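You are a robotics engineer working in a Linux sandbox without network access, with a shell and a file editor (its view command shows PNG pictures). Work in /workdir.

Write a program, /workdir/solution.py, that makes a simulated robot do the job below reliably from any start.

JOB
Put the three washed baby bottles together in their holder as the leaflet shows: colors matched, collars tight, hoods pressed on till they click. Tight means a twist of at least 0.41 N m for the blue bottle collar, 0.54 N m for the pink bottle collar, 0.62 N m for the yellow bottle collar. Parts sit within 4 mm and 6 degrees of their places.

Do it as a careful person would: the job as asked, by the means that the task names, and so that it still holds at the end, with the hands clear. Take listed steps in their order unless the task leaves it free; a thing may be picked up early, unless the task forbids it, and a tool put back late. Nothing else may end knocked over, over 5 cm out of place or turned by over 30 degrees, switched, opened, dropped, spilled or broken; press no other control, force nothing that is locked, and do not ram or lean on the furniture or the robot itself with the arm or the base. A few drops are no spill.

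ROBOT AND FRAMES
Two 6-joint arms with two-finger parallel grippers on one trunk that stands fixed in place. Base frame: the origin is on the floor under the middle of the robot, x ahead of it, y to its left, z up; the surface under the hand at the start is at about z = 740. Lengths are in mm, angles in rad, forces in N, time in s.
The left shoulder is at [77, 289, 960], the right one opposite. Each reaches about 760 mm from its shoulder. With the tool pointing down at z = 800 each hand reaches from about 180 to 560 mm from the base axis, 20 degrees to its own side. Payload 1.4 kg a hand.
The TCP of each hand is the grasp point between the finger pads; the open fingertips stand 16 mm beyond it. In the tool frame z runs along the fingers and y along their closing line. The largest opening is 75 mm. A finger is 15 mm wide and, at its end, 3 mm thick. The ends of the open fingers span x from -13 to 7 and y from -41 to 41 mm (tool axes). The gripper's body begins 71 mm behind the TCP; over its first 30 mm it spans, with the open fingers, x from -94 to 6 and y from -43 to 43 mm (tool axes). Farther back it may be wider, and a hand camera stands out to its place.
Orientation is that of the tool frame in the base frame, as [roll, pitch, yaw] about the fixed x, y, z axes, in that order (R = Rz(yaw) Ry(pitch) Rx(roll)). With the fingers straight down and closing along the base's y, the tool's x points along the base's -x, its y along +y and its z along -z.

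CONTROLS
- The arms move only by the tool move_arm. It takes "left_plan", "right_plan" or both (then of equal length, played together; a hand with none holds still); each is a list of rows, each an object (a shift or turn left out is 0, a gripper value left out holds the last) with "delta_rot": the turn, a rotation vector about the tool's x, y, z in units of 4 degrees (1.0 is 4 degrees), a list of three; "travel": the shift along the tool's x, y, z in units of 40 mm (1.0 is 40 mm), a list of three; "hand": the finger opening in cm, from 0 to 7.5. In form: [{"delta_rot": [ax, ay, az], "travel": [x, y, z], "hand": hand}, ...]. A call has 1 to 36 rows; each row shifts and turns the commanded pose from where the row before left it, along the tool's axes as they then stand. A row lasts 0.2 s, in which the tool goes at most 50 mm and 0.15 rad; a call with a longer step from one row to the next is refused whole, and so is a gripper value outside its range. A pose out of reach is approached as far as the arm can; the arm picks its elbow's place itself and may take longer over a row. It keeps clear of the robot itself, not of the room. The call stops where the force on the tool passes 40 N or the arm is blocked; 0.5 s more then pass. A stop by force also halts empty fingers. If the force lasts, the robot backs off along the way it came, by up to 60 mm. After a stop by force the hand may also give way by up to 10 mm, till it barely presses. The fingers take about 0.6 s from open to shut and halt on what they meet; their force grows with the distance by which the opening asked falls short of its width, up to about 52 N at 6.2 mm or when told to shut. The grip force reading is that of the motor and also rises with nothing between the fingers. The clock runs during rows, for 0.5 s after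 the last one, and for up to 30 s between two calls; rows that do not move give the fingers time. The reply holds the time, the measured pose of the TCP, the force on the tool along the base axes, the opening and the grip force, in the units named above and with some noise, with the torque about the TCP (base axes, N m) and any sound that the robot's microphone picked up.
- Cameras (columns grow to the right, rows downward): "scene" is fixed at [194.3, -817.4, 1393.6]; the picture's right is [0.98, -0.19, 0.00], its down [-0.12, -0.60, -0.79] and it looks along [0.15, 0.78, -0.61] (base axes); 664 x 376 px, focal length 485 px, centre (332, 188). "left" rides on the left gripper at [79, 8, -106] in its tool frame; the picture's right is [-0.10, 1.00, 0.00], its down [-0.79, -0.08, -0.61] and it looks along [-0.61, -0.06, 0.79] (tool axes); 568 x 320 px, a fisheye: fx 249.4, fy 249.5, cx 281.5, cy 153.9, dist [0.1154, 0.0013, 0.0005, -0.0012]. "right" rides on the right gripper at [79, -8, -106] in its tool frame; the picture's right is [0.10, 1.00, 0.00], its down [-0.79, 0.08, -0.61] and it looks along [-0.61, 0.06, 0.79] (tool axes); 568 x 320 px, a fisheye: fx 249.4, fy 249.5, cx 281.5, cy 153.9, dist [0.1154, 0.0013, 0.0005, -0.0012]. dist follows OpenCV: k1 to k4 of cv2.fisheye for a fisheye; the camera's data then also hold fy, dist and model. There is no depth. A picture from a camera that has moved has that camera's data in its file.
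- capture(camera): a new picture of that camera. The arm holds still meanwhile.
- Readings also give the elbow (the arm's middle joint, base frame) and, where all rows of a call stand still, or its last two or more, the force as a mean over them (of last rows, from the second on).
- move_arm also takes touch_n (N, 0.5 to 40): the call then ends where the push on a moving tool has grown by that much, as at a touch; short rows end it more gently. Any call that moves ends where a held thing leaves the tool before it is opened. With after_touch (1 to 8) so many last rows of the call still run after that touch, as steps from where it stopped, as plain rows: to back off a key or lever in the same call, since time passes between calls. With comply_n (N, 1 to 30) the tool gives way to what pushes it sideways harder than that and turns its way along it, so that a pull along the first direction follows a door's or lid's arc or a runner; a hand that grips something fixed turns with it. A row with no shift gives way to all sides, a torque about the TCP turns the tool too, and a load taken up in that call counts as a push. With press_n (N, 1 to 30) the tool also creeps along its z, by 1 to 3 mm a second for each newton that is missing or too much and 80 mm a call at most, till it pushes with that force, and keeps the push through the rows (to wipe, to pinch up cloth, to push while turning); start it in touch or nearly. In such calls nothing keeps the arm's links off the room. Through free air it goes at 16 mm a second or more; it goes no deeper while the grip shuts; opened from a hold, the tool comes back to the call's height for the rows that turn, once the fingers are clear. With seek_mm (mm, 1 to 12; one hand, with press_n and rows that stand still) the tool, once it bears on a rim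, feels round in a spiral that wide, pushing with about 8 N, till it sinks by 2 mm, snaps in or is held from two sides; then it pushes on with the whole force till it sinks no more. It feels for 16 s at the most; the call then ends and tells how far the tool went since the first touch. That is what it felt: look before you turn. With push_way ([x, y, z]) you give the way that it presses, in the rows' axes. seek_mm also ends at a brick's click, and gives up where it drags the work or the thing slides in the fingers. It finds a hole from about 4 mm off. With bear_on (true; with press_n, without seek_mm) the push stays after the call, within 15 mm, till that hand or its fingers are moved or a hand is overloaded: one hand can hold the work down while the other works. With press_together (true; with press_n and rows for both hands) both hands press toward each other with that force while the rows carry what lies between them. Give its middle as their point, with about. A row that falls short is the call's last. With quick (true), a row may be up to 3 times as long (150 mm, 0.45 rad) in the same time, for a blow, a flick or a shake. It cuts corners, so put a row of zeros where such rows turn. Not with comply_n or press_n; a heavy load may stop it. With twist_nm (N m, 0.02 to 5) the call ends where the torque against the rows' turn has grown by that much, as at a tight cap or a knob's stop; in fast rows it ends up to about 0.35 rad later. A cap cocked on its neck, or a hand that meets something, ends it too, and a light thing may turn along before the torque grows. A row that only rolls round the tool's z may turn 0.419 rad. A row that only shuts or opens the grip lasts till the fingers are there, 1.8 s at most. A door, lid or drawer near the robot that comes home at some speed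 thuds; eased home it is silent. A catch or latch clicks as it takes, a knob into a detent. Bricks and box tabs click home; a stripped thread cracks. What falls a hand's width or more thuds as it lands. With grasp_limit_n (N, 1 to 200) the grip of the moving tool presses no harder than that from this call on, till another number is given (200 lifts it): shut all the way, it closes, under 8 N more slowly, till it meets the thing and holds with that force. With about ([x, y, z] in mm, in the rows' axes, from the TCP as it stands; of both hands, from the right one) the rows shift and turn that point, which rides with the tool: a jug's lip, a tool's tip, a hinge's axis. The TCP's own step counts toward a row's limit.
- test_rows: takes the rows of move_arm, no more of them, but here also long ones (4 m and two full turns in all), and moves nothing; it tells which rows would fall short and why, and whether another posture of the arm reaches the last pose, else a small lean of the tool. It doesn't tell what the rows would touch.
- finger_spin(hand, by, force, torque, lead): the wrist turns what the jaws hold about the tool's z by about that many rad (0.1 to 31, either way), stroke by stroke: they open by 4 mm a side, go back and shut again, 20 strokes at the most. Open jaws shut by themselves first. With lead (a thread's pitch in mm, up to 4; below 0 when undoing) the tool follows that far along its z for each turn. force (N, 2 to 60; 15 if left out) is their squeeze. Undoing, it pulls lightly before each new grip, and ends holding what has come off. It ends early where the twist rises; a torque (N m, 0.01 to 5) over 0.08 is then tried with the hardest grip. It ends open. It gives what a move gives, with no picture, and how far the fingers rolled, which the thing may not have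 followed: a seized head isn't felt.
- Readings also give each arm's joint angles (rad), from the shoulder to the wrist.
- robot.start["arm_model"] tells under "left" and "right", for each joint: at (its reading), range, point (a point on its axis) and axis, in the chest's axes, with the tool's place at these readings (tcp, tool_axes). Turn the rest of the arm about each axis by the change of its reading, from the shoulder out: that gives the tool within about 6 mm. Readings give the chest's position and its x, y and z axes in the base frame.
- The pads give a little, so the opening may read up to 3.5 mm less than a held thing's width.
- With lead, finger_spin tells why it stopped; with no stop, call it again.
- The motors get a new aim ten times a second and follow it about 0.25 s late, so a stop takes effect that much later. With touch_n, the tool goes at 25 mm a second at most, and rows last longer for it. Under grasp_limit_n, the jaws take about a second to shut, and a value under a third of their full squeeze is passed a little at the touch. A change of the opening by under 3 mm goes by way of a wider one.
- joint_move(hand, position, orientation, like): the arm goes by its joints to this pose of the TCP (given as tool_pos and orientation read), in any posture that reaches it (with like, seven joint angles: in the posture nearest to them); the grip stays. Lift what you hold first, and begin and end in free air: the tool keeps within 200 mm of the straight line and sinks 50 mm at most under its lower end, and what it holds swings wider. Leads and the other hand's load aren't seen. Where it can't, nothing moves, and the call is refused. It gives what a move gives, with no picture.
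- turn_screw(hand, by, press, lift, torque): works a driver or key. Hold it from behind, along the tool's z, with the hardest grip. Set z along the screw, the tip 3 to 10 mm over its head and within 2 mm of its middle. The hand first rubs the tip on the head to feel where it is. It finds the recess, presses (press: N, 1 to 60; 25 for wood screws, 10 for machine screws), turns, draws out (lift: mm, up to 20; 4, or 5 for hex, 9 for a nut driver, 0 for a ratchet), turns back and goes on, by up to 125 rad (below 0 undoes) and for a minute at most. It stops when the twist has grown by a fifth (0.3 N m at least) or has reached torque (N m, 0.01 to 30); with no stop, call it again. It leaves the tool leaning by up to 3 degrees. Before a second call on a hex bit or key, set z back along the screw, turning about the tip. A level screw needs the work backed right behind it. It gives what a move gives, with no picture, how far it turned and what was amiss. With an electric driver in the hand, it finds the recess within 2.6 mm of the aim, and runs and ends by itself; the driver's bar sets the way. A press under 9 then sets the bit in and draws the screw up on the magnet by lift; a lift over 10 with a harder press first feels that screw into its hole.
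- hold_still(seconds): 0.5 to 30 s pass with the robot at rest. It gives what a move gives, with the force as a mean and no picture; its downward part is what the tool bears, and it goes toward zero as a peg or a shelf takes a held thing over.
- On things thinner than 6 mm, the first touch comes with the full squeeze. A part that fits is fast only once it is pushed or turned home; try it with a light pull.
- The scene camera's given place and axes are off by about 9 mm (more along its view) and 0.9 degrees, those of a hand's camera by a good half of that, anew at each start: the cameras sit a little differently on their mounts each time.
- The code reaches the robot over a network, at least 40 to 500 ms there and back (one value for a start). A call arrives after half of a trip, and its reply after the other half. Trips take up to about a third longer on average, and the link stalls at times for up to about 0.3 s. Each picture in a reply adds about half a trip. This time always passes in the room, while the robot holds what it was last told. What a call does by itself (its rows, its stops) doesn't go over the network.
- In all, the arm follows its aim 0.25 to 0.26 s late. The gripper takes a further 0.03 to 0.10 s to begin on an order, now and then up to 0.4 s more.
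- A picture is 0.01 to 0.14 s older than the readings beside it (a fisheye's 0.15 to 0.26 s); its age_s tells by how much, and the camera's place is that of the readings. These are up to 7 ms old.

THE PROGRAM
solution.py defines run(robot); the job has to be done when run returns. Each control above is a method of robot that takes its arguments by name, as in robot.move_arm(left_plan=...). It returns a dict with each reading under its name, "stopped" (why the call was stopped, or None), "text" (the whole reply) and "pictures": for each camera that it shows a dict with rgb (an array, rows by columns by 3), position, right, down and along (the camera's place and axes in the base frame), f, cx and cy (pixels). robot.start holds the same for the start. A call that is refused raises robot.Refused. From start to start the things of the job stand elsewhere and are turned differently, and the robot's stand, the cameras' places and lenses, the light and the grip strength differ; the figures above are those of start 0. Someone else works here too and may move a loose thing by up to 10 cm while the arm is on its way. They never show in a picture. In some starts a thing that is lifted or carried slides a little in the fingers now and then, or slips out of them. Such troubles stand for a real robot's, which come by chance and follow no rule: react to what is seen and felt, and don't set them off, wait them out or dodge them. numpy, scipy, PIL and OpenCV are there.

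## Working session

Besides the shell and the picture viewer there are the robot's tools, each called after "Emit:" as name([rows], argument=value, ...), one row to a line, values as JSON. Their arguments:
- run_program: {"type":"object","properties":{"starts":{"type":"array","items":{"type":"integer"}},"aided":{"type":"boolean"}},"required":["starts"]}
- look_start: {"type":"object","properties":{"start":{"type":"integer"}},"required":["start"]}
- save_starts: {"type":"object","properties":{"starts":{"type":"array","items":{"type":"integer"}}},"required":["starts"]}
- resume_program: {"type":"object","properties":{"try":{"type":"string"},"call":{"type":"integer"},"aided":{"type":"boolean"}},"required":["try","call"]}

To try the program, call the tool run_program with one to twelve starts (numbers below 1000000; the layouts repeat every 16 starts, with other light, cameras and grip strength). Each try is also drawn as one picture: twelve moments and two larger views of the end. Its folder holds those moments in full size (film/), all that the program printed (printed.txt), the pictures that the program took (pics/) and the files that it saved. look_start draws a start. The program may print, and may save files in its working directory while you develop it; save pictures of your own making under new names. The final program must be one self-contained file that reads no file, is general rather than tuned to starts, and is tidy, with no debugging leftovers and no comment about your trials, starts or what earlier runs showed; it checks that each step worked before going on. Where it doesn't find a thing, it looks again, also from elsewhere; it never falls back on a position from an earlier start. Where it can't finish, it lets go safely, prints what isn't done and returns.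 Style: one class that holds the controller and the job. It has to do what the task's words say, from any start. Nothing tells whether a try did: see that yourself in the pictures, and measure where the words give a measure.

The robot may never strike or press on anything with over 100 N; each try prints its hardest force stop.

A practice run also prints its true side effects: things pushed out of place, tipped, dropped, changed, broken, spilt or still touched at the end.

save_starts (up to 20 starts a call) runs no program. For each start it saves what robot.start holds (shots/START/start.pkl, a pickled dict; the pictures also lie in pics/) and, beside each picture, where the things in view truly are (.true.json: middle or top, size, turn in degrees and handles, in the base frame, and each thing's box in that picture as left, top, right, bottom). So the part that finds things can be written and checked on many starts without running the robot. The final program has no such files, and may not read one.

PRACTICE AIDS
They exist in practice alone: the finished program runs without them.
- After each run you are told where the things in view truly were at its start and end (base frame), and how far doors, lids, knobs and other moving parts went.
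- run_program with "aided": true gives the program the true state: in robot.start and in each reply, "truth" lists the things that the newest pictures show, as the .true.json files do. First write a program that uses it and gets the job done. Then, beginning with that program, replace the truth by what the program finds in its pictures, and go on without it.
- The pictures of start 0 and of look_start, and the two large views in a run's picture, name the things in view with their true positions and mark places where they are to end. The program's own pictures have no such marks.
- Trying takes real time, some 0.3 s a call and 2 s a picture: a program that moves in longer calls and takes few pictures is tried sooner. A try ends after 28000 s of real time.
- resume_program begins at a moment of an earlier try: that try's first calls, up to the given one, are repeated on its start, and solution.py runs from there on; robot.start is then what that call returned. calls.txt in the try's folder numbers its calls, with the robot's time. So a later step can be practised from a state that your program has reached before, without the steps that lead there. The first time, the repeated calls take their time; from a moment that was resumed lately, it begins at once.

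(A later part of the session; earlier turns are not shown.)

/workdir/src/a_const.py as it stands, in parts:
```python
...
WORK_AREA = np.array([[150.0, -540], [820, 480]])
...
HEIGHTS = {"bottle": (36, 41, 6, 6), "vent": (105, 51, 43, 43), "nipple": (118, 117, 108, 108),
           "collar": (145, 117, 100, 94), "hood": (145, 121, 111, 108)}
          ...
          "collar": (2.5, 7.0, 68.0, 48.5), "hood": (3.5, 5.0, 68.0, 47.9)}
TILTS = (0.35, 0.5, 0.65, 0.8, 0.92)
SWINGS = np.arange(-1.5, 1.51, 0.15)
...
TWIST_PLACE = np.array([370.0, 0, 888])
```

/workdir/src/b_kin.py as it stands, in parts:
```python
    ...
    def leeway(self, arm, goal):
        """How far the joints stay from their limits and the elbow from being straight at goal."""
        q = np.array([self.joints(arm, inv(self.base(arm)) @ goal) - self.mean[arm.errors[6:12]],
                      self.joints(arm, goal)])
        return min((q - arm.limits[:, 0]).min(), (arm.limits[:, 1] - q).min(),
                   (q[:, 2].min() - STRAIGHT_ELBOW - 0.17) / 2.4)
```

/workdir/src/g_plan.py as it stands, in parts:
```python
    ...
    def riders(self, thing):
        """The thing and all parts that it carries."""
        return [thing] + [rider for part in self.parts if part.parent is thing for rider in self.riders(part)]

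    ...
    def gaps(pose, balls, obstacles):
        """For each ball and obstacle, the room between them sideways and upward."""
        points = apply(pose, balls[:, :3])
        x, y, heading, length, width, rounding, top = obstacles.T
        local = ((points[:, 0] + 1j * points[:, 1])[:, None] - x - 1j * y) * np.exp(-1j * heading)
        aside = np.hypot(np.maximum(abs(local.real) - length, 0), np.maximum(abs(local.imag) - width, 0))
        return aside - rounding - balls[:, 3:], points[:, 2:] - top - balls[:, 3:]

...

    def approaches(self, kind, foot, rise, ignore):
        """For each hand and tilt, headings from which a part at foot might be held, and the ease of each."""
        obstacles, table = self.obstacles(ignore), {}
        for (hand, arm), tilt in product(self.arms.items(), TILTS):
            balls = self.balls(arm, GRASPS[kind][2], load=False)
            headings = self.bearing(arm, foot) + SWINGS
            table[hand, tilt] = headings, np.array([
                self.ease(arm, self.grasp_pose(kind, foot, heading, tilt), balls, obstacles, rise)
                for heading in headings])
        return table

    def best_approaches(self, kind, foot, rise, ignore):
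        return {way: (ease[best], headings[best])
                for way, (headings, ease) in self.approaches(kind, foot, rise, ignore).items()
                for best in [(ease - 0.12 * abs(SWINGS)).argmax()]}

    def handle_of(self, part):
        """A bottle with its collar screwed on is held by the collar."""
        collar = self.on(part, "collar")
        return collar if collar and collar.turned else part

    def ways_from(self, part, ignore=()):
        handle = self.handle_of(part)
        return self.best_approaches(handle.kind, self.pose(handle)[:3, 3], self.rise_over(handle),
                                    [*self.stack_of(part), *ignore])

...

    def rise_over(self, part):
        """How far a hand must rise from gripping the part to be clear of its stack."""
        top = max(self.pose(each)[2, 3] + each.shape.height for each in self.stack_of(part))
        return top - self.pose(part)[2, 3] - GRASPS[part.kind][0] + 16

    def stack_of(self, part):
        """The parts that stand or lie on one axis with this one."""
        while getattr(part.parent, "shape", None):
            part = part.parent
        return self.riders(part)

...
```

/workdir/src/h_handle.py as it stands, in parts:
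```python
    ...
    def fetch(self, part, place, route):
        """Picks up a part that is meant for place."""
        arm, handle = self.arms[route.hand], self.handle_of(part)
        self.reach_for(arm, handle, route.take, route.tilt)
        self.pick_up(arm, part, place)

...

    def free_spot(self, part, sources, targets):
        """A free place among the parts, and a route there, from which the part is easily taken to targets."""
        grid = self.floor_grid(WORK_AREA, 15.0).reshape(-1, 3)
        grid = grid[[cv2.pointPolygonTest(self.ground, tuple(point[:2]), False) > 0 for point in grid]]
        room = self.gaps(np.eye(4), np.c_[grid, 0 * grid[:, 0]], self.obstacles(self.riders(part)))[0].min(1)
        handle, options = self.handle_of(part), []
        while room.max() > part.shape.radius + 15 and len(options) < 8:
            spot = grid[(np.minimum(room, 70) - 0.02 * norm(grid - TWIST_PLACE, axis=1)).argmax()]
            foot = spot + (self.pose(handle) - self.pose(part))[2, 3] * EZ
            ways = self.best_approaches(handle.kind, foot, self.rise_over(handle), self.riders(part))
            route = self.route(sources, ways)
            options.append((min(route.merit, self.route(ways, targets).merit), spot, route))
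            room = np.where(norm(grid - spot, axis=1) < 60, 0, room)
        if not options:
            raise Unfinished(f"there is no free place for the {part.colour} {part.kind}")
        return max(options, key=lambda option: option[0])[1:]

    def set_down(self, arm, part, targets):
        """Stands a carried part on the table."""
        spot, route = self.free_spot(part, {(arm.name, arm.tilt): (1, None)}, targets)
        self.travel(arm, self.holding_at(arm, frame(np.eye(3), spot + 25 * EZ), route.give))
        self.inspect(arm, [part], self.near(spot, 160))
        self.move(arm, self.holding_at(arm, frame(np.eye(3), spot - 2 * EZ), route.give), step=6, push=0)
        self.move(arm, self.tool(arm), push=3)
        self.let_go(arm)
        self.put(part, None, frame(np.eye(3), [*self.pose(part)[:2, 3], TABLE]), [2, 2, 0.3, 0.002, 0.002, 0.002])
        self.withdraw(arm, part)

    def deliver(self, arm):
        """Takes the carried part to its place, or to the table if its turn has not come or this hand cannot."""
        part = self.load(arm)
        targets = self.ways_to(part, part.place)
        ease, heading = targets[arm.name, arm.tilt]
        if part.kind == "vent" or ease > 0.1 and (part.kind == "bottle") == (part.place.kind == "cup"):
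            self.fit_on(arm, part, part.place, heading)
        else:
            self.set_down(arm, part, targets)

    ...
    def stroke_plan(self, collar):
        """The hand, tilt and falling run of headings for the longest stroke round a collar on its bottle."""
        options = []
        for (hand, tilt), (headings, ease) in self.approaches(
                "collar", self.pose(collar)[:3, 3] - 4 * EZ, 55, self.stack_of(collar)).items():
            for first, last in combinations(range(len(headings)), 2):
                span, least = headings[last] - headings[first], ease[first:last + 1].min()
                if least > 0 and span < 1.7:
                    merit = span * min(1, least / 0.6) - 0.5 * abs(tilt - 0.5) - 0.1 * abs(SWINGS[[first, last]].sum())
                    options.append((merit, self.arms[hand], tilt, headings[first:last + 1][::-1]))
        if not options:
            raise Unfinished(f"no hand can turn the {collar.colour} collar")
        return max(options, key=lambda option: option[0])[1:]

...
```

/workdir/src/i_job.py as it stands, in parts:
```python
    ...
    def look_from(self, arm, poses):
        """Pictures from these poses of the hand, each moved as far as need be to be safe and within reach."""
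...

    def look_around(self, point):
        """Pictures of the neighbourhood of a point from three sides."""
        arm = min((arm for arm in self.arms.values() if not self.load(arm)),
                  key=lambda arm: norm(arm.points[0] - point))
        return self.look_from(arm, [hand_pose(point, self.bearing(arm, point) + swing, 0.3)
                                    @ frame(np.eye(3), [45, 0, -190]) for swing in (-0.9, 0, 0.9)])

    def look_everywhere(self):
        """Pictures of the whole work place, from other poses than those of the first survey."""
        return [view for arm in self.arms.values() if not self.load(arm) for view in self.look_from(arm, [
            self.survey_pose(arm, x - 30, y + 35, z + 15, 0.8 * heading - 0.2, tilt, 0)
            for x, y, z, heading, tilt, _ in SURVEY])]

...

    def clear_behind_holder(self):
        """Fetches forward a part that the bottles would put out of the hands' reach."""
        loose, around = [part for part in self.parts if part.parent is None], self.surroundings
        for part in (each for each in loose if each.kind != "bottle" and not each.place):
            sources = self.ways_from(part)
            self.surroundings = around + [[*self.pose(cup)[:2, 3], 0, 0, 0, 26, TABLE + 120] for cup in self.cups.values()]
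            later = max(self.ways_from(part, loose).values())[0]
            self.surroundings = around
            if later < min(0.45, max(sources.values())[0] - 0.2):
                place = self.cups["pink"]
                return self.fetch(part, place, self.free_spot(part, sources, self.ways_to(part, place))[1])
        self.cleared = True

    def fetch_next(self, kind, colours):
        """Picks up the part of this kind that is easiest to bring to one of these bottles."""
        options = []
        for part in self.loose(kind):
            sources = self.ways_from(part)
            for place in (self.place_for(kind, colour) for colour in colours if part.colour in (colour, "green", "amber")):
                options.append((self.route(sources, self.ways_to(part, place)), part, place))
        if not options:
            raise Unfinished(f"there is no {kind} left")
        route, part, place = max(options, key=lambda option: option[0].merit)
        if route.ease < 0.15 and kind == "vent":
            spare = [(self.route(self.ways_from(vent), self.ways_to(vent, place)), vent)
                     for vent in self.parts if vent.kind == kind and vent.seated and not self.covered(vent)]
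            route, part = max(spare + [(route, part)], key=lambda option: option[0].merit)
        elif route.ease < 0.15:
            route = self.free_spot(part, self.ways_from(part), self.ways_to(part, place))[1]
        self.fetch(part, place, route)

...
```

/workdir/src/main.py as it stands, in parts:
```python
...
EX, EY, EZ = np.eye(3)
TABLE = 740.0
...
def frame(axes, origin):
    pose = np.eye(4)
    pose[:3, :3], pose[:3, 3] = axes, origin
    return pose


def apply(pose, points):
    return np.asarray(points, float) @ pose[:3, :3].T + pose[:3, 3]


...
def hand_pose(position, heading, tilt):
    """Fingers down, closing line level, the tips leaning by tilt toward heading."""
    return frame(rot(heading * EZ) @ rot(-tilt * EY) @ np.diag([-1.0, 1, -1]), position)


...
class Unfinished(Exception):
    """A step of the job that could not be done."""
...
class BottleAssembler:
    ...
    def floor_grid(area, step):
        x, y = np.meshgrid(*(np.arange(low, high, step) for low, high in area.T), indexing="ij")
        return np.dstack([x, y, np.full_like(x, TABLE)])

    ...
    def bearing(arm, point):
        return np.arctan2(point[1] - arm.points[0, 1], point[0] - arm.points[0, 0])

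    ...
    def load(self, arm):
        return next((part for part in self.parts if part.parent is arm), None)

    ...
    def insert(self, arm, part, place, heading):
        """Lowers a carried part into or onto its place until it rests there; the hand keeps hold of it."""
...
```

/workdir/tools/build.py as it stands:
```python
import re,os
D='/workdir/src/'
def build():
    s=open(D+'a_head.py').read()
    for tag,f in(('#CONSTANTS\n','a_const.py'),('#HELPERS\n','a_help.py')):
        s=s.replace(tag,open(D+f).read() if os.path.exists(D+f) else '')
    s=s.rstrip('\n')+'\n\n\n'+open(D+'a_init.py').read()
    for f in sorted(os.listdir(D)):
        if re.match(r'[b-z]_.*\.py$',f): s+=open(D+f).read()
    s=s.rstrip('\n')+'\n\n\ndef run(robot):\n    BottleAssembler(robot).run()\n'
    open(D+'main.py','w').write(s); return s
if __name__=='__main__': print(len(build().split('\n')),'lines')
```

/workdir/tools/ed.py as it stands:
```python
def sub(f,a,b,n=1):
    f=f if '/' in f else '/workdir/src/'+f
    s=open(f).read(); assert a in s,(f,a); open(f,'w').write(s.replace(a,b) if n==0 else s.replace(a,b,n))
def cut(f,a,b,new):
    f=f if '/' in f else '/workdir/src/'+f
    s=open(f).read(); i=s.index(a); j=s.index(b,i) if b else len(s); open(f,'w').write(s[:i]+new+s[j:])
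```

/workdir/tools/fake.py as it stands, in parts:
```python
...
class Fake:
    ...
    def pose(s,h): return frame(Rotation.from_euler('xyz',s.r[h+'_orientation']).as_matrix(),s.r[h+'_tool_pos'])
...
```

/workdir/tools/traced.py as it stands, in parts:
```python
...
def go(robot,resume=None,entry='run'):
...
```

```bash
cd /workdir; export PYTHONWARNINGS=ignore; cat tools/ed.py; ls /tmp/world*.pkl | wc -l; cat > /tmp/lay.py <<'E'
import sys; sys.path.insert(0,'/workdir/tools')
from traced import *
np.set_printoptions(precision=0,suppress=True)
for s in range(16):
    a=pickle.load(open(f'/tmp/world{s}.pkl','rb'))
    H=a.pose(a.holder); R=a.pose(a.rack)
    F=np.array([a.pose(p)[:2,3] for p in a.parts if p.parent is None])
    print(s,'holder',H[:2,3],round(np.degrees(np.arctan2(H[1,0],H[0,0]))),'rack',R[:2,3],round(np.degrees(np.arctan2(R[1,0],R[0,0]))),'loose',F.min(0),F.max(0))
E
python /tmp/lay.py
```

```text
def sub(f,a,b,n=1):
    f=f if '/' in f else '/workdir/src/'+f
    s=open(f).read(); assert a in s,(f,a); open(f,'w').write(s.replace(a,b) if n==0 else s.replace(a,b,n))
def cut(f,a,b,new):
    f=f if '/' in f else '/workdir/src/'+f
    s=open(f).read(); i=s.index(a); j=s.index(b,i) if b else len(s); open(f,'w').write(s[:i]+new+s[j:])
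16
0 holder [499. -96.] 91 rack [ 424. -298.] 10 loose [ 218. -391.] [595. 170.]
1 holder [513.  50.] 89 rack [ 558. -137.] -6 loose [ 318. -208.] [626. 325.]
2 holder [ 625. -174.] 90 rack [ 626. -407.] 6 loose [ 372. -423.] [647. 114.]
3 holder [467. -92.] 88 rack [ 471. -318.] 22 loose [ 241. -331.] [587. 216.]
4 holder [458. 208.] 83 rack [ 453. -105.] 4 loose [239. -57.] [637. 351.]
5 holder [553.  -8.] 95 rack [ 524. -253.] 2 loose [ 273. -242.] [629. 273.]
6 holder [607.  42.] 95 rack [ 561. -315.] -2 loose [ 322. -187.] [747. 217.]
7 holder [502. -40.] 99 rack [ 497. -254.] -2 loose [ 258. -226.] [498. 316.]
8 holder [598. -85.] 90 rack [ 589. -360.] 0 loose [ 360. -311.] [678. 178.]
9 holder [554.  86.] 124 rack [ 587. -199.] -4 loose [ 350. -212.] [715. 326.]
10 holder [533. -18.] 94 rack [ 552. -219.] 13 loose [ 284. -204.] [625. 244.]
11 holder [586.  69.] 80 rack [ 570. -158.] -11 loose [ 302. -229.] [610. 314.]
12 holder [529. -69.] 91 rack [ 554. -292.] -10 loose [ 254. -271.] [620. 221.]
13 holder [512.  51.] 91 rack [ 491. -207.] 5 loose [ 247. -198.] [632. 325.]
14 holder [548.  16.] 90 rack [ 515. -213.] -27 loose [ 305. -229.] [632. 260.]
15 holder [623.  21.] 100 rack [ 537. -170.] -3 loose [ 350. -204.] [596. 277.]
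```

```bash
cd /workdir; export PYTHONWARNINGS=ignore; cat > /tmp/e1.py <<'E'
import sys; sys.path.insert(0,'/workdir/tools')
from ed import *
sub('a_const.py','TILTS = (0.35, 0.5, 0.65, 0.8, 0.92)','TILTS = (0.35, 0.5, 0.65, 0.78, 0.86, 0.94)')
sub('g_plan.py','''    def approaches(self, kind, foot, rise, ignore):
        """For each hand and tilt, headings from which a part at foot might be held, and the ease of each."""
        obstacles, table = self.obstacles(ignore), {}
''','''    def obstacles_to_come(self, ignore):
        """The obstacles as they will be with the bottles in the holder."""
        bottles = [[*self.pose(cup)[:2, 3], 0, 0, 0, 26, TABLE + 120] for cup in self.cups.values()]
        return np.vstack([self.obstacles(ignore), bottles])

    def approaches(self, kind, foot, rise, obstacles):
        """For each hand and tilt, headings from which a part at foot might be held, and the ease of each."""
        table = {}
''')
sub('g_plan.py','''    def best_approaches(self, kind, foot, rise, ignore):
        return {way: (ease[best], headings[best])
                for way, (headings, ease) in self.approaches(kind, foot, rise, ignore).items()''','''    def best_approaches(self, kind, foot, rise, obstacles):
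        return {way: (ease[best], headings[best])
                for way, (headings, ease) in self.approaches(kind, foot, rise, obstacles).items()''')
cut('g_plan.py','    def ways_from(','    def rise_over','''    def handle_height(self, part):
        return 0 if self.handle_of(part) is part else HEIGHTS["collar"][3]

    def ways_from(self, part, obstacles=None):
        handle = self.handle_of(part)
        return self.best_approaches(handle.kind, self.pose(handle)[:3, 3], self.rise_over(handle),
                                    self.obstacles(self.stack_of(part)) if obstacles is None else obstacles)

    def ways_to(self, part, place):
        clear, _, rest, _ = HEIGHTS[part.kind]
        foot = apply(self.pose(place), (rest + self.handle_height(part)) * EZ)
        return self.best_approaches(self.handle_of(part).kind, foot, clear - rest + 15,
                                    self.obstacles(self.stack_of(place)))

''')
sub('h_handle.py','''"collar", self.pose(collar)[:3, 3] - 4 * EZ, 55, self.stack_of(collar)).items():''','''"collar", self.pose(collar)[:3, 3] - 4 * EZ, 55, self.obstacles(self.stack_of(collar))).items():''')
cut('h_handle.py','    def free_spot(','    def set_down','''    def free_spot(self, part, sources, targets):
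        """The route to a free place among the parts from which the part is easily taken on to targets."""
        grid, obstacles = self.floor_grid(WORK_AREA, 15.0).reshape(-1, 3), self.obstacles_to_come(self.riders(part))
        grid = grid[[cv2.pointPolygonTest(self.ground, tuple(point[:2]), False) > 0 for point in grid]]
        room = self.gaps(np.eye(4), np.c_[grid, 0 * grid[:, 0]], obstacles)[0].min(1)
        handle, routes = self.handle_of(part), []
        while room.max() > part.shape.radius + 15 and len(routes) < 8:
            spot = grid[(np.minimum(room, 70) - 0.02 * norm(grid - TWIST_PLACE, axis=1)).argmax()]
            ways = self.best_approaches(handle.kind, spot + self.handle_height(part) * EZ, 45, obstacles)
            route, onward = self.route(sources, ways), self.route(ways, targets)
            route.spot, route.merit, route.ease = spot, min(route.merit, onward.merit), min(route.ease, onward.ease)
            routes.append(route)
            room = np.where(norm(grid - spot, axis=1) < 60, 0, room)
        if not routes:
            raise Unfinished(f"there is no free place for the {part.colour} {part.kind}")
        return max(routes, key=lambda route: route.merit)

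''')
sub('h_handle.py','''        spot, route = self.free_spot(part, {(arm.name, arm.tilt): (1, None)}, targets)
''','''        route = self.free_spot(part, {(arm.name, arm.tilt): (1, None)}, targets)
        spot = route.spot
''')
sub('h_handle.py','''ease > 0.1 and (part.kind == "bottle")''','''ease > 0 and (part.kind == "bottle")''')
cut('i_job.py','    def clear_behind_holder(','    def fetch_next','''    def clear_behind_holder(self):
        """Fetches forward a part that the bottles would put out of the hands' reach."""
        loose, place = [part for part in self.parts if part.parent is None], self.cups["pink"]
        for part in (each for each in loose if each.kind != "bottle" and not each.place):
            sources = self.ways_from(part)
            later = max(self.ways_from(part, self.obstacles_to_come(loose + list(self.cups.values()))).values())[0]
            if later < min(0.45, max(sources.values())[0] - 0.2):
                return self.fetch(part, place, self.free_spot(part, sources, self.ways_to(part, place)))
        self.cleared = True

''')
sub('i_job.py','''            route = self.free_spot(part, self.ways_from(part), self.ways_to(part, place))[1]
''','''            detour = self.free_spot(part, self.ways_from(part), self.ways_to(part, place))
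            route = detour if detour.ease > route.ease + 0.1 else route
''')
E
python /tmp/e1.py; python tools/build.py; (python tools/fake.py 10 15 0 2 > /tmp/f1.txt 2>&1 &); python tools/fake.py 6 8 9 12 > /tmp/f2.txt 2>&1; sleep 5; cat /tmp/f1.txt /tmp/f2.txt
```

```text
1705 lines
10 [] calls 503 sim s 861 cpu 39 {'park': 12.74, 'lee': 0.03, 'reach_for': 7.87, 'set_down': 20.28, 'insert': 5.75, 'tighten': 13.48, 'twist_tight': 47.44, 'look_from': 99.0} ['right amber nipple '] hard [] 18
15 [] calls 546 sim s 947 cpu 32 {'park': 11.92, 'lee': 0.03, 'reach_for': 6.46, 'insert': 2.55, 'tighten': 14.19, 'twist_tight': 48.51, 'look_from': 99.0} [] hard [] 18
0 [] calls 469 sim s 821 cpu 31 {'park': 11.5, 'lee': 0.03, 'reach_for': 7.43, 'insert': 7.95, 'tighten': 12.44, 'twist_tight': 38.79, 'look_from': 12.01} [] hard [] 18
2 [] calls 521 sim s 818 cpu 30 {'park': 39.64, 'lee': 0.02, 'reach_for': 7.32, 'insert': 2.44, 'tighten': 7.48, 'twist_tight': 40.0, 'look_from': 12.24} [] hard [] 18
6 [] calls 569 sim s 955 cpu 40 {'park': 13.76, 'lee': 0.03, 'reach_for': 5.99, 'insert': 10.68, 'tighten': 13.91, 'twist_tight': 41.17, 'set_down': 39.79, 'look_from': 12.3} ['right blue hood '] hard ['amber nipple yellow bottle left 0.94 take -0.16 give -0.26 ease 0.01'] 19
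8 [] calls 481 sim s 842 cpu 33 {'park': 11.16, 'lee': 0.02, 'reach_for': 7.39, 'set_down': 12.41, 'insert': 2.67, 'tighten': 13.33, 'twist_tight': 40.6, 'look_from': 12.38} ['right amber nipple '] hard ['amber nipple pink cup right 0.86 take 0.27 give 0.32 ease 0.22'] 18
9 [] calls 489 sim s 856 cpu 31 {'park': 11.75, 'lee': 0.01, 'reach_for': 6.32, 'insert': 8.17, 'tighten': 12.86, 'twist_tight': 48.84, 'look_from': 98.62} [] hard [] 18
12 [] calls 479 sim s 870 cpu 33 {'park': 12.73, 'lee': 0.03, 'reach_for': 7.77, 'insert': 8.91, 'tighten': 14.16, 'twist_tight': 40.4, 'look_from': 12.44} [] hard [] 18
```

```bash
cd /workdir; export PYTHONWARNINGS=ignore; cat > /tmp/e1.py <<'E'
import sys; sys.path.insert(0,'/workdir/tools')
from ed import *
cut('i_job.py','    def look_around(','    def look_everywhere','''    def look_around(self, point):
        """Pictures of the neighbourhood of a point from three sides."""
        arm = min((arm for arm in self.arms.values() if not self.load(arm)),
                  key=lambda arm: norm(arm.points[0] - point))
        poses = []
        for swing in (-0.9, 0, 0.9):
            tries = [hand_pose(point, self.bearing(arm, point) + swing, tilt) @ frame(np.eye(3), [45, 0, -170])
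                     for tilt in (0.3, 0.45, 0.6, 0.75, 0.9)]
            poses.append(next((pose for pose in tries if self.leeway(arm, pose) > 0.05), tries[-1]))
        return self.look_from(arm, poses)

''')
E
python /tmp/e1.py; python tools/build.py; cat > /tmp/t3.py <<'E'
import sys; sys.path.insert(0,'/workdir/tools')
from traced import *
np.set_printoptions(precision=0,suppress=True)
for s in range(16):
    a=pickle.load(open(f'/tmp/world{s}.pkl','rb'))
    a.look_from=lambda arm,poses:[(round(a.leeway(arm,p),2),round(np.arccos(-p[2,2]),2)) for p in poses]
    print(s,np.array(a.look_around(a.pose(a.holder)[:3,3]+110*EZ)).tolist())
E
python /tmp/t3.py; cat > solution.py <<'E'
import sys; sys.path.insert(0,'/workdir/tools')
from traced import go
def run(robot): go(robot)
E
cat tools/dev.py | head -50
```

```text
1709 lines
0 [[0.06, 0.3], [0.37, 0.3], [0.06, 0.3]]
1 [[0.16, 0.45], [0.28, 0.3], [0.17, 0.45]]
2 [[0.09, 0.6], [0.32, 0.45], [0.09, 0.6]]
3 [[0.14, 0.3], [0.41, 0.3], [0.14, 0.3]]
4 [[0.22, 0.3], [0.43, 0.3], [0.22, 0.3]]
5 [[0.13, 0.6], [0.34, 0.45], [0.13, 0.6]]
6 [[0.14, 0.75], [0.24, 0.45], [0.14, 0.75]]
7 [[0.18, 0.45], [0.3, 0.3], [0.18, 0.45]]
8 [[0.08, 0.6], [0.32, 0.45], [0.08, 0.6]]
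9 [[0.25, 0.6], [0.2, 0.3], [0.06, 0.45]]
10 [[0.23, 0.6], [0.16, 0.3], [0.23, 0.6]]
11 [[0.12, 0.6], [0.34, 0.45], [0.12, 0.6]]
12 [[0.07, 0.45], [0.19, 0.3], [0.23, 0.6]]
13 [[0.17, 0.45], [0.29, 0.3], [0.17, 0.45]]
14 [[0.14, 0.6], [0.34, 0.45], [0.12, 0.6]]
15 [[0.04, 0.9], [0.35, 0.6], [0.11, 0.9]]
"""dev harness: recording / replaying robots, traced controller"""
import os; os.environ.setdefault('OMP_NUM_THREADS','1'); os.environ.setdefault('OPENBLAS_NUM_THREADS','1')
import sys; sys.path[:0]=['/workdir/tools','/workdir/src']
import pickle, time, glob, numpy as np, cv2, traceback
cv2.setNumThreads(1)
np.set_printoptions(precision=2,suppress=True,linewidth=190)
class Rec:
    def __init__(s,robot): s.r=robot; s.start=robot.start; s.Refused=robot.Refused; s.log=[]; s.truth=robot.start.get('truth')
    def __getattr__(s,n):
        def f(**k):
            t=time.time(); r=getattr(s.r,n)(**k); c=dict(r)
            if n=='capture': c['pictures']={h:{a:b for a,b in p.items() if a!='rgb'} for h,p in r['pictures'].items()}
            s.log.append((n,k,c,time.time()-t))
            if n=='capture': s.truth=r.get('truth')
            return r
        return f
    def save(s,f='rec.pkl'): pickle.dump((s.start,s.log),open(f,'wb'))
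def picture_files(d): return sorted((f for f in glob.glob(d+'/pics/*.png') if '/000_' not in f),key=lambda f:int(os.path.basename(f).split('_')[0]))
class Replay:
    class Refused(Exception): pass
    class End(BaseException): pass
    def __init__(s,d,i=0): s.start,s.all=pickle.load(open(d+'/rec.pkl','rb')); s.log=s.all[:i]; s.truth=s.start.get('truth'); s.files=picture_files(d)
    def __getattr__(s,n):
        def f(**k):
            while len(s.log)<len(s.all) and s.all[len(s.log)][0]=='hold_still'!=n: s.log.append(s.all[len(s.log)])
            if len(s.log)>=len(s.all): raise s.End('log ended')
            e=s.all[len(s.log)]
            if e[0]!=n: raise s.End('call %d: %s, recorded %s'%(len(s.log),n,e[0]))
            r=e[2]
            if n=='capture':
                s.truth=r.get('truth'); rgb=cv2.imread(s.files[sum(x[0]==n for x in s.log)])[...,::-1]
                r=dict(r,pictures={h:dict(p,rgb=rgb) for h,p in r['pictures'].items()})
            s.log.append(e); return r
        return f
```

Emit:
run_program(starts=[16,18,20,24,22,31], aided=true)

```text
start 16: the program ran to its end; ended at 1766 s after 992 calls; force stops 1, the hardest at 40 N; side effects: bb blue hood is still touched; picture: runs/026_start16/film.png
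truly, at the start (base frame, mm): bottle holder middle [501.0, -95.0, 758.0], turned -89.0 degrees; blue baby bottle middle [439.0, 88.0, 792.0], turned -38.0 degrees; bottle vent middle [370.0, -307.0, 789.0], turned -80.0 degrees; bottle nipple middle [220.0, 149.0, 758.0], turned 20.0 degrees; pink baby bottle middle [583.0, 171.0, 792.0], turned -73.0 degrees; bottle vent middle [427.0, -298.0, 789.0], turned -80.0 degrees; bottle nipple middle [597.0, -29.0, 758.0], turned 174.0 degrees; yellow baby bottle middle [342.0, -176.0, 792.0], turned 7.0 degrees; bottle vent middle [484.0, -288.0, 789.0], turned -80.0 degrees; bottle nipple middle [363.0, -389.0, 758.0], turned 122.0 degrees; blue bottle collar middle [268.0, -185.0, 750.0], turned -93.0 degrees; blue bottle hood middle [257.0, -358.0, 764.0], turned -27.0 degrees; pink bottle collar middle [308.0, 111.0, 750.0], turned -109.0 degrees; pink bottle hood middle [414.0, -114.0, 764.0], turned 4.0 degrees; yellow bottle collar middle [317.0, -15.0, 750.0], turned -86.0 degrees; yellow bottle hood middle [398.0, -20.0, 764.0], turned -25.0 degrees
truly, at the end (base frame, mm): bottle holder middle [500.0, -95.0, 758.0], turned -87.0 degrees; blue baby bottle middle [256.0, 54.0, 773.0], turned -137.0 degrees; pink baby bottle middle [500.0, -94.0, 798.0], turned -178.0 degrees; bottle nipple middle [500.0, -94.0, 872.0], turned 85.0 degrees; yellow baby bottle middle [505.0, -183.0, 798.0], turned 17.0 degrees; bottle nipple middle [505.0, -183.0, 872.0], turned -131.0 degrees; blue bottle collar middle [288.0, 15.0, 782.0], turned 38.0 degrees; blue bottle hood middle [305.0, -7.0, 786.0], turned 42.0 degrees; pink bottle collar middle [500.0, -94.0, 850.0], turned -38.0 degrees; pink bottle hood middle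 [424.0, -120.0, 764.0], turned 16.0 degrees; yellow bottle collar middle [505.0, -183.0, 850.0], turned 74.0 degrees; yellow bottle hood middle [376.0, -132.0, 764.0], turned 5.0 degrees; gear top plate middle [278.0, -499.0, 748.0], turned -92.0 degrees; spare window crank middle [372.0, -482.0, 755.0], turned -86.0 degrees; pivot bushing middle [440.0, -433.0, 749.0], turned -90.0 degrees; vent drying stand middle [426.0, -299.0, 777.0], turned 10.0 degrees
193 Trying again: the fingers closed to 32 mm on the nipple.
219 Trying again: the amber nipple does not sit right.
262 Trying again: the right hand was stopped: stopped in row 7 (right hand): the force on the tool passed its limit at 40 N (the readings are from after the stop); the commanded pose is now the measured one.
312 Trying again: the amber nipple is not where it was.
380 Trying again: the pink collar does not go in.
431 Trying again: the pink collar does not go in.
826 Trying again: the right hand was stopped: stopped in row 4 (right hand): the arm was blocked; the commanded pose is now the measured one.
844 Trying again: the blue hood does not sit right.
877 Trying again: the left hand was stopped: stopped in row 7 (left hand): the arm was blocked; the commanded pose is now the measured one.
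892 Trying again: the left hand was stopped: stopped in row 7 (left hand): the arm was blocked; the commanded pose is now the measured one.
907 Trying again: the left hand was stopped: stopped in row 6 (left hand): the arm was blocked; the commanded pose is now the measured one.
922 Trying again: the left hand was stopped: stopped in row 7 (left hand): the arm was blocked; the commanded pose is now the measured one.
937 Trying again: the blue hood does not click.
952 Trying again: the blue hood does not click.
967 Trying again: the blue hood does not click.
982 Trying again: the left hand was stopped: stopped in row 7 (left hand): the arm was blocked; the commanded pose is now the measured one.
992 Not done: hood of the blue bottle, hood of the pink bottle, hood of the yellow bottle.
calls 992 real 4224 cpu 201

start 18: the program ran to its end; ended at 1032 s after 491 calls; force stops 0; side effects: none; picture: runs/026_start18/film.png
truly, at the start (base frame, mm): bottle holder middle [627.0, -174.0, 758.0], turned -90.0 degrees; blue baby bottle middle [468.0, -162.0, 792.0], turned 46.0 degrees; bottle vent middle [572.0, -414.0, 789.0], turned -84.0 degrees; bottle nipple middle [649.0, 17.0, 758.0], turned 169.0 degrees; pink baby bottle middle [618.0, 102.0, 792.0], turned -35.0 degrees; bottle vent middle [629.0, -408.0, 789.0], turned -84.0 degrees; bottle nipple middle [420.0, 114.0, 758.0], turned -152.0 degrees; yellow baby bottle middle [462.0, 41.0, 792.0], turned 103.0 degrees; bottle vent middle [687.0, -402.0, 789.0], turned -84.0 degrees; bottle nipple middle [398.0, -424.0, 758.0], turned 144.0 degrees; blue bottle collar middle [381.0, -161.0, 750.0], turned -83.0 degrees; blue bottle hood middle [473.0, -374.0, 764.0], turned -117.0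 degrees; pink bottle collar middle [469.0, -42.0, 750.0], turned -81.0 degrees; pink bottle hood middle [467.0, -282.0, 764.0], turned 168.0 degrees; yellow bottle collar middle [375.0, -77.0, 750.0], turned -113.0 degrees; yellow bottle hood middle [395.0, -260.0, 764.0], turned 93.0 degrees
truly, at the end (base frame, mm): bottle holder middle [664.0, -173.0, 758.0], turned -73.0 degrees; blue baby bottle middle [638.0, -88.0, 798.0], turned 65.0 degrees; bottle nipple middle [637.0, -89.0, 872.0], turned -164.0 degrees; pink baby bottle middle [664.0, -173.0, 798.0], turned -48.0 degrees; bottle nipple middle [690.0, -257.0, 872.0], turned 35.0 degrees; yellow baby bottle middle [689.0, -258.0, 798.0], turned -51.0 degrees; bottle nipple middle [662.0, -172.0, 872.0], turned -166.0 degrees; blue bottle collar middle [381.0, -161.0, 750.0], turned -83.0 degrees; blue bottle hood middle [473.0, -374.0, 764.0], turned -117.0 degrees; pink bottle collar middle [469.0, -42.0, 750.0], turned -81.0 degrees; pink bottle hood middle [467.0, -282.0, 764.0], turned 168.0 degrees; yellow bottle collar middle [689.0, -258.0, 850.0], turned -87.0 degrees; yellow bottle hood middle [395.0, -260.0, 764.0], turned 93.0 degrees; cartridge nut middle [435.0, 335.0, 752.0], turned -90.0 degrees; gear top plate middle [378.0, -549.0, 748.0], turned -92.0 degrees; new cartridge middle [433.0, 585.0, 773.0], turned -90.0 degrees
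232 Trying again: the fingers closed to 33 mm on the nipple.
336 Trying again: the right hand was stopped: stopped in row 17 (right hand): the arm was blocked; the commanded pose is now the measured one.
347 Trying again: the right hand was stopped: stopped in row 16 (right hand): the arm was blocked; the commanded pose is now the measured one.
358 Trying again: the right hand was stopped: stopped in row 16 (right hand): the arm was blocked; the commanded pose is now the measured one.
369 Trying again: the right hand was stopped: stopped in row 17 (right hand): the arm was blocked; the commanded pose is now the measured one.
380 Trying again: the right hand was stopped: stopped in row 16 (right hand): the arm was blocked; the commanded pose is now the measured one.
391 Trying again: the right hand was stopped: stopped in row 18 (right hand): the arm was blocked; the commanded pose is now the measured one.
402 Trying again: the right hand was stopped: stopped in row 15 (right hand): the arm was blocked; the commanded pose is now the measured one.
413 Trying again: the right hand was stopped: stopped in row 15 (right hand): the arm was blocked; the commanded pose is now the measured one.
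424 Trying again: the right hand was stopped: stopped in row 15 (right hand): the arm was blocked; the commanded pose is now the measured one.
435 Trying again: the right hand was stopped: stopped in row 15 (right hand): the arm was blocked; the commanded pose is now the measured one.
446 Trying again: the right hand was stopped: stopped in row 16 (right hand): the arm was blocked; the commanded pose is now the measured one.
457 Trying again: the right hand was stopped: stopped in row 14 (right hand): the arm was blocked; the commanded pose is now the measured one.
468 Trying again: the right hand was stopped: stopped in row 12 (right hand): the arm was blocked; the commanded pose is now the measured one.
477 Trying again: the right hand was stopped: stopped in row 13 (right hand): the arm was blocked; the commanded pose is now the measured one.
488 Trying again: the right hand was stopped: stopped in row 13 (right hand): the arm was blocked; the commanded pose is now the measured one.
491 Not done: collar of the blue bottle, collar of the pink bottle, collar of the yellow bottle, hood of the blue bottle, hood of the pink bottle, hood of the yellow bottle.
calls 491 real 1929 cpu 110

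start 20: the program ran to its end; ended at 1596 s after 816 calls; force stops 1, the hardest at 40 N; side effects: bb yellow hood is still touched; picture: runs/026_start20/film.png
truly, at the start (base frame, mm): bottle holder middle [462.0, 209.0, 758.0], turned -98.0 degrees; blue baby bottle middle [570.0, 129.0, 792.0], turned -171.0 degrees; bottle vent middle [398.0, -108.0, 789.0], turned -87.0 degrees; bottle nipple middle [251.0, 234.0, 758.0], turned -119.0 degrees; pink baby bottle middle [641.0, 351.0, 792.0], turned -179.0 degrees; bottle vent middle [456.0, -104.0, 789.0], turned -87.0 degrees; bottle nipple middle [297.0, 337.0, 758.0], turned 75.0 degrees; yellow baby bottle middle [358.0, 251.0, 792.0], turned -87.0 degrees; bottle vent middle [514.0, -101.0, 789.0], turned -87.0 degrees; bottle nipple middle [243.0, 92.0, 758.0], turned -13.0 degrees; blue bottle collar middle [315.0, 43.0, 750.0], turned -95.0 degrees; blue bottle hood middle [282.0, -54.0, 764.0], turned 65.0 degrees; pink bottle collar middle [355.0, 160.0, 750.0], turned -88.0 degrees; pink bottle hood middle [425.0, 22.0, 764.0], turned -52.0 degrees; yellow bottle collar middle [269.0, 163.0, 750.0], turned -77.0 degrees; yellow bottle hood middle [572.0, 16.0, 764.0], turned -32.0 degrees
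truly, at the end (base frame, mm): bottle holder middle [456.0, 213.0, 758.0], turned -101.0 degrees; blue baby bottle middle [474.0, 299.0, 798.0], turned 65.0 degrees; pink baby bottle middle [457.0, 212.0, 798.0], turned 136.0 degrees; yellow baby bottle middle [426.0, -46.0, 792.0], turned -71.0 degrees; blue bottle collar middle [474.0, 299.0, 850.0], turned 36.0 degrees; blue bottle hood middle [474.0, 299.0, 878.0], turned 79.0 degrees; pink bottle collar middle [457.0, 212.0, 850.0], turned 45.0 degrees; pink bottle hood middle [457.0, 212.0, 878.0], turned -45.0 degrees; yellow bottle collar middle [426.0, -46.0, 844.0], turned 94.0 degrees; yellow bottle hood middle [426.0, -46.0, 872.0], turned -65.0 degrees; vent drying stand middle [455.0, -103.0, 777.0], turned 4.0 degrees; pivot bushing middle [440.0, -283.0, 749.0], turned -90.0 degrees; gear top plate middle [278.0, -349.0, 748.0], turned -92.0 degrees; crank cap middle [375.0, -417.0, 746.0], turned -90.0 degrees; pinion spindle middle [520.0, -284.0, 784.0], turned -90.0 degrees; thumb nut middle [375.0, -474.0, 747.0], turned -90.0 degrees
99 Trying again: the fingers closed to 32 mm on the vent.
130 Trying again: the fingers closed to 32 mm on the vent.
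140 Trying again: the fingers closed to 32 mm on the vent.
192 Trying again: the fingers closed to 33 mm on the nipple.
223 Trying again: the fingers closed to 32 mm on the nipple.
611 Trying again: the pink hood does not click.
675 Trying again: the yellow hood does not click.
690 Trying again: the yellow hood does not click.
705 Trying again: the yellow hood does not click.
720 Trying again: the yellow hood does not click.
735 Trying again: the yellow hood does not click.
750 Trying again: the yellow hood does not click.
765 Trying again: the yellow hood does not click.
778 Trying again: the yellow hood does not click.
793 Trying again: the yellow hood does not click.
808 Trying again: the yellow hood does not click.
816 Not done: hood of the yellow bottle.
calls 816 real 3719 cpu 165

start 24: the program ran to its end; ended at 2082 s after 1250 calls; force stops 0; side effects: none; picture: runs/026_start24/film.png
truly, at the start (base frame, mm): bottle holder middle [600.0, -86.0, 758.0], turned -90.0 degrees; blue baby bottle middle [633.0, 95.0, 792.0], turned 88.0 degrees; bottle vent middle [533.0, -363.0, 789.0], turned -90.0 degrees; bottle nipple middle [509.0, 67.0, 758.0], turned -1.0 degrees; pink baby bottle middle [400.0, 166.0, 792.0], turned -62.0 degrees; bottle vent middle [591.0, -363.0, 789.0], turned -90.0 degrees; bottle nipple middle [680.0, -27.0, 758.0], turned -69.0 degrees; yellow baby bottle middle [557.0, 176.0, 792.0], turned -32.0 degrees; bottle vent middle [649.0, -362.0, 789.0], turned -90.0 degrees; bottle nipple middle [438.0, -266.0, 758.0], turned 17.0 degrees; blue bottle collar middle [380.0, -92.0, 750.0], turned -97.0 degrees; blue bottle hood middle [361.0, -313.0, 764.0], turned -163.0 degrees; pink bottle collar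 middle [432.0, 69.0, 750.0], turned -89.0 degrees; pink bottle hood middle [493.0, -149.0, 764.0], turned -170.0 degrees; yellow bottle collar middle [364.0, -6.0, 750.0], turned -94.0 degrees; yellow bottle hood middle [481.0, -43.0, 764.0], turned 24.0 degrees
truly, at the end (base frame, mm): bottle holder middle [610.0, -89.0, 758.0], turned -91.0 degrees; blue baby bottle middle [612.0, -3.0, 798.0], turned 28.0 degrees; bottle nipple middle [609.0, -177.0, 872.0], turned -1.0 degrees; pink baby bottle middle [610.0, -90.0, 798.0], turned -82.0 degrees; bottle nipple middle [609.0, -91.0, 872.0], turned -53.0 degrees; yellow baby bottle middle [609.0, -177.0, 798.0], turned -36.0 degrees; bottle nipple middle [612.0, -2.0, 872.0], turned 70.0 degrees; blue bottle collar middle [612.0, -3.0, 850.0], turned 86.0 degrees; blue bottle hood middle [361.0, -313.0, 764.0], turned -163.0 degrees; pink bottle collar middle [610.0, -90.0, 850.0], turned 49.0 degrees; pink bottle hood middle [493.0, -149.0, 764.0], turned -170.0 degrees; yellow bottle collar middle [609.0, -177.0, 850.0], turned 60.0 degrees; yellow bottle hood middle [372.0, -1.0, 764.0], turned 35.0 degrees; gear top plate middle [378.0, -499.0, 748.0], turned -92.0 degrees; cartridge nut middle [435.0, 385.0, 752.0], turned -90.0 degrees; tap dome middle [460.0, 305.0, 762.0], turned -90.0 degrees
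38 Trying again: the fingers closed to 32 mm on the nipple.
156 Trying again: the fingers closed to 32 mm on the vent.
206 Trying again: the fingers closed to 32 mm on the vent.
281 Trying again: the fingers closed to 32 mm on the nipple.
362 Trying again: the yellow collar does not go in.
410 Trying again: the yellow collar does not go in.
461 Trying again: the yellow collar does not go in.
807 Trying again: the blue collar does not go in.
857 Trying again: the blue collar does not go in.
906 Trying again: the blue collar does not go in.
957 Trying again: the blue collar does not go in.
1008 Trying again: the blue collar does not go in.
1059 Trying again: the blue collar does not go in.
1108 Trying again: the blue collar does not go in.
1227 Trying again: the right hand was stopped: stopped in row 4 (right hand): the arm was blocked; the commanded pose is now the measured one.
1241 Trying again: the right hand was stopped: stopped in row 7 (right hand): the arm was blocked; the commanded pose is now the measured one.
1250 Not done: hood of the blue bottle, hood of the pink bottle, hood of the yellow bottle.
calls 1250 real 5290 cpu 234

start 22: the program ran to its end; ended at 1352 s after 712 calls; force stops 0; side effects: none; picture: runs/026_start22/film.png
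truly, at the start (base frame, mm): bottle holder middle [612.0, 44.0, 758.0], turned -85.0 degrees; blue baby bottle middle [486.0, 132.0, 792.0], turned -53.0 degrees; bottle vent middle [508.0, -312.0, 789.0], turned -92.0 degrees; bottle nipple middle [751.0, 194.0, 758.0], turned 42.0 degrees; pink baby bottle middle [529.0, 218.0, 792.0], turned -91.0 degrees; bottle vent middle [566.0, -313.0, 789.0], turned -92.0 degrees; bottle nipple middle [478.0, -9.0, 758.0], turned -154.0 degrees; yellow baby bottle middle [357.0, 218.0, 792.0], turned -141.0 degrees; bottle vent middle [624.0, -315.0, 789.0], turned -92.0 degrees; bottle nipple middle [326.0, -48.0, 758.0], turned 176.0 degrees; blue bottle collar middle [364.0, -122.0, 750.0], turned -87.0 degrees; blue bottle hood middle [589.0, -185.0, 764.0], turned 131.0 degrees; pink bottle collar middle [361.0, 112.0, 750.0], turned -76.0 degrees; pink bottle hood middle [507.0, -173.0, 764.0], turned -75.0 degrees; yellow bottle collar middle [374.0, 40.0, 750.0], turned -89.0 degrees; yellow bottle hood middle [484.0, -90.0, 764.0], turned -78.0 degrees
truly, at the end (base frame, mm): bottle holder middle [619.0, 42.0, 758.0], turned -85.0 degrees; blue baby bottle middle [612.0, 130.0, 798.0], turned -21.0 degrees; bottle nipple middle [627.0, -46.0, 872.0], turned 47.0 degrees; pink baby bottle middle [618.0, 43.0, 798.0], turned -90.0 degrees; bottle nipple middle [612.0, 130.0, 872.0], turned -94.0 degrees; yellow baby bottle middle [627.0, -45.0, 798.0], turned -176.0 degrees; bottle vent middle [626.0, -46.0, 826.0], turned -70.0 degrees; bottle nipple middle [618.0, 43.0, 872.0], turned -148.0 degrees; blue bottle collar middle [612.0, 130.0, 850.0], turned 168.0 degrees; blue bottle hood middle [589.0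, -185.0, 764.0], turned 131.0 degrees; pink bottle collar middle [618.0, 43.0, 855.0], turned -171.0 degrees; pink bottle hood middle [507.0, -173.0, 764.0], turned -75.0 degrees; yellow bottle collar middle [374.0, 40.0, 750.0], turned -89.0 degrees; yellow bottle hood middle [484.0, -90.0, 764.0], turned -78.0 degrees; gear top plate middle [378.0, -449.0, 748.0], turned -92.0 degrees; cartridge nut middle [435.0, 435.0, 752.0], turned -90.0 degrees
189 Trying again: the fingers closed to 32 mm on the vent.
258 Trying again: the fingers closed to 32 mm on the nipple.
287 Trying again: the fingers closed to 32 mm on the nipple.
317 Trying again: the fingers closed to 32 mm on the nipple.
327 Trying again: the fingers closed to 33 mm on the nipple.
337 Trying again: the fingers closed to 33 mm on the nipple.
346 Trying again: the fingers closed to 33 mm on the nipple.
356 Trying again: the fingers closed to 33 mm on the nipple.
366 Trying again: the fingers closed to 33 mm on the nipple.
375 Trying again: the fingers closed to 33 mm on the nipple.
385 Trying again: the fingers closed to 32 mm on the nipple.
447 Trying again: the amber nipple does not go in.
470 Trying again: the blue collar is not where it was.
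689 Trying again: the left hand was stopped: stopped in row 11 (left hand): the arm was blocked; the commanded pose is now the measured one.
700 Trying again: the left hand was stopped: stopped in row 11 (left hand): the arm was blocked; the commanded pose is now the measured one.
709 Trying again: the left hand was stopped: stopped in row 11 (left hand): the arm was blocked; the commanded pose is now the measured one.
712 Not done: collar of the pink bottle, collar of the yellow bottle, hood of the blue bottle, hood of the pink bottle, hood of the yellow bottle.
calls 712 real 2522 cpu 154

start 31: the program ran to its end; ended at 1321 s after 674 calls; force stops 0; side effects: none; picture: runs/026_start31/film.png
truly, at the start (base frame, mm): bottle holder middle [625.0, 20.0, 758.0], turned -80.0 degrees; blue baby bottle middle [470.0, 79.0, 792.0], turned 175.0 degrees; bottle vent middle [481.0, -169.0, 789.0], turned -93.0 degrees; bottle nipple middle [427.0, 276.0, 758.0], turned 30.0 degrees; pink baby bottle middle [596.0, 221.0, 792.0], turned 13.0 degrees; bottle vent middle [539.0, -172.0, 789.0], turned -93.0 degrees; bottle nipple middle [493.0, 270.0, 758.0], turned 100.0 degrees; yellow baby bottle middle [513.0, 201.0, 792.0], turned -155.0 degrees; bottle vent middle [597.0, -174.0, 789.0], turned -93.0 degrees; bottle nipple middle [454.0, -6.0, 758.0], turned 16.0 degrees; blue bottle collar middle [358.0, -17.0, 750.0], turned -104.0 degrees; blue bottle hood middle [399.0, -205.0, 764.0], turned 170.0 degrees; pink bottle collar middle [429.0, 191.0, 750.0], turned -103.0 degrees; pink bottle hood middle [481.0, -81.0, 764.0], turned -102.0 degrees; yellow bottle collar middle [356.0, 107.0, 750.0], turned -86.0 degrees; yellow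 bottle hood middle [351.0, -116.0, 764.0], turned -148.0 degrees
truly, at the end (base frame, mm): bottle holder middle [638.0, 24.0, 758.0], turned -72.0 degrees; blue baby bottle middle [611.0, 108.0, 798.0], turned -131.0 degrees; bottle nipple middle [641.0, 24.0, 872.0], turned 31.0 degrees; pink baby bottle middle [639.0, 24.0, 798.0], turned 28.0 degrees; bottle vent middle [665.0, -59.0, 826.0], turned -89.0 degrees; bottle nipple middle [611.0, 108.0, 872.0], turned 123.0 degrees; yellow baby bottle middle [665.0, -60.0, 798.0], turned 131.0 degrees; bottle vent middle [641.0, 24.0, 826.0], turned -65.0 degrees; bottle nipple middle [664.0, -59.0, 872.0], turned 42.0 degrees; blue bottle collar middle [611.0, 108.0, 850.0], turned 135.0 degrees; blue bottle hood middle [399.0, -205.0, 764.0], turned 170.0 degrees; pink bottle collar middle [429.0, 191.0, 750.0], turned -103.0 degrees; pink bottle hood middle [481.0, -81.0, 764.0], turned -102.0 degrees; yellow bottle collar middle [665.0, -60.0, 852.0], turned -151.0 degrees; yellow bottle hood middle [351.0, -116.0, 764.0], turned -148.0 degrees; gear top plate middle [378.0, -399.0, 748.0], turned -92.0 degrees
104 Trying again: the fingers closed to 33 mm on the vent.
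113 Trying again: the fingers closed to 32 mm on the vent.
216 Trying again: the fingers closed to 32 mm on the nipple.
224 Trying again: the fingers closed to 32 mm on the nipple.
232 Trying again: the fingers closed to 32 mm on the nipple.
240 Trying again: the fingers closed to 32 mm on the nipple.
248 Trying again: the fingers closed to 32 mm on the nipple.
495 Trying again: the yellow collar does not go in.
544 Trying again: the yellow collar does not go in.
595 Trying again: the yellow collar does not go in.
618 Trying again: the right hand was stopped: stopped in row 15 (right hand): the arm was blocked; the commanded pose is now the measured one.
629 Trying again: the right hand was stopped: stopped in row 15 (right hand): the arm was blocked; the commanded pose is now the measured one.
640 Trying again: the right hand was stopped: stopped in row 15 (right hand): the arm was blocked; the commanded pose is now the measured one.
649 Trying again: the right hand was stopped: stopped in row 15 (right hand): the arm was blocked; the commanded pose is now the measured one.
660 Trying again: the right hand was stopped: stopped in row 14 (right hand): the arm was blocked; the commanded pose is now the measured one.
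671 Trying again: the right hand was stopped: stopped in row 14 (right hand): the arm was blocked; the commanded pose is now the measured one.
674 Not done: collar of the pink bottle, collar of the yellow bottle, hood of the blue bottle, hood of the pink bottle, hood of the yellow bottle.
calls 674 real 2735 cpu 135
```

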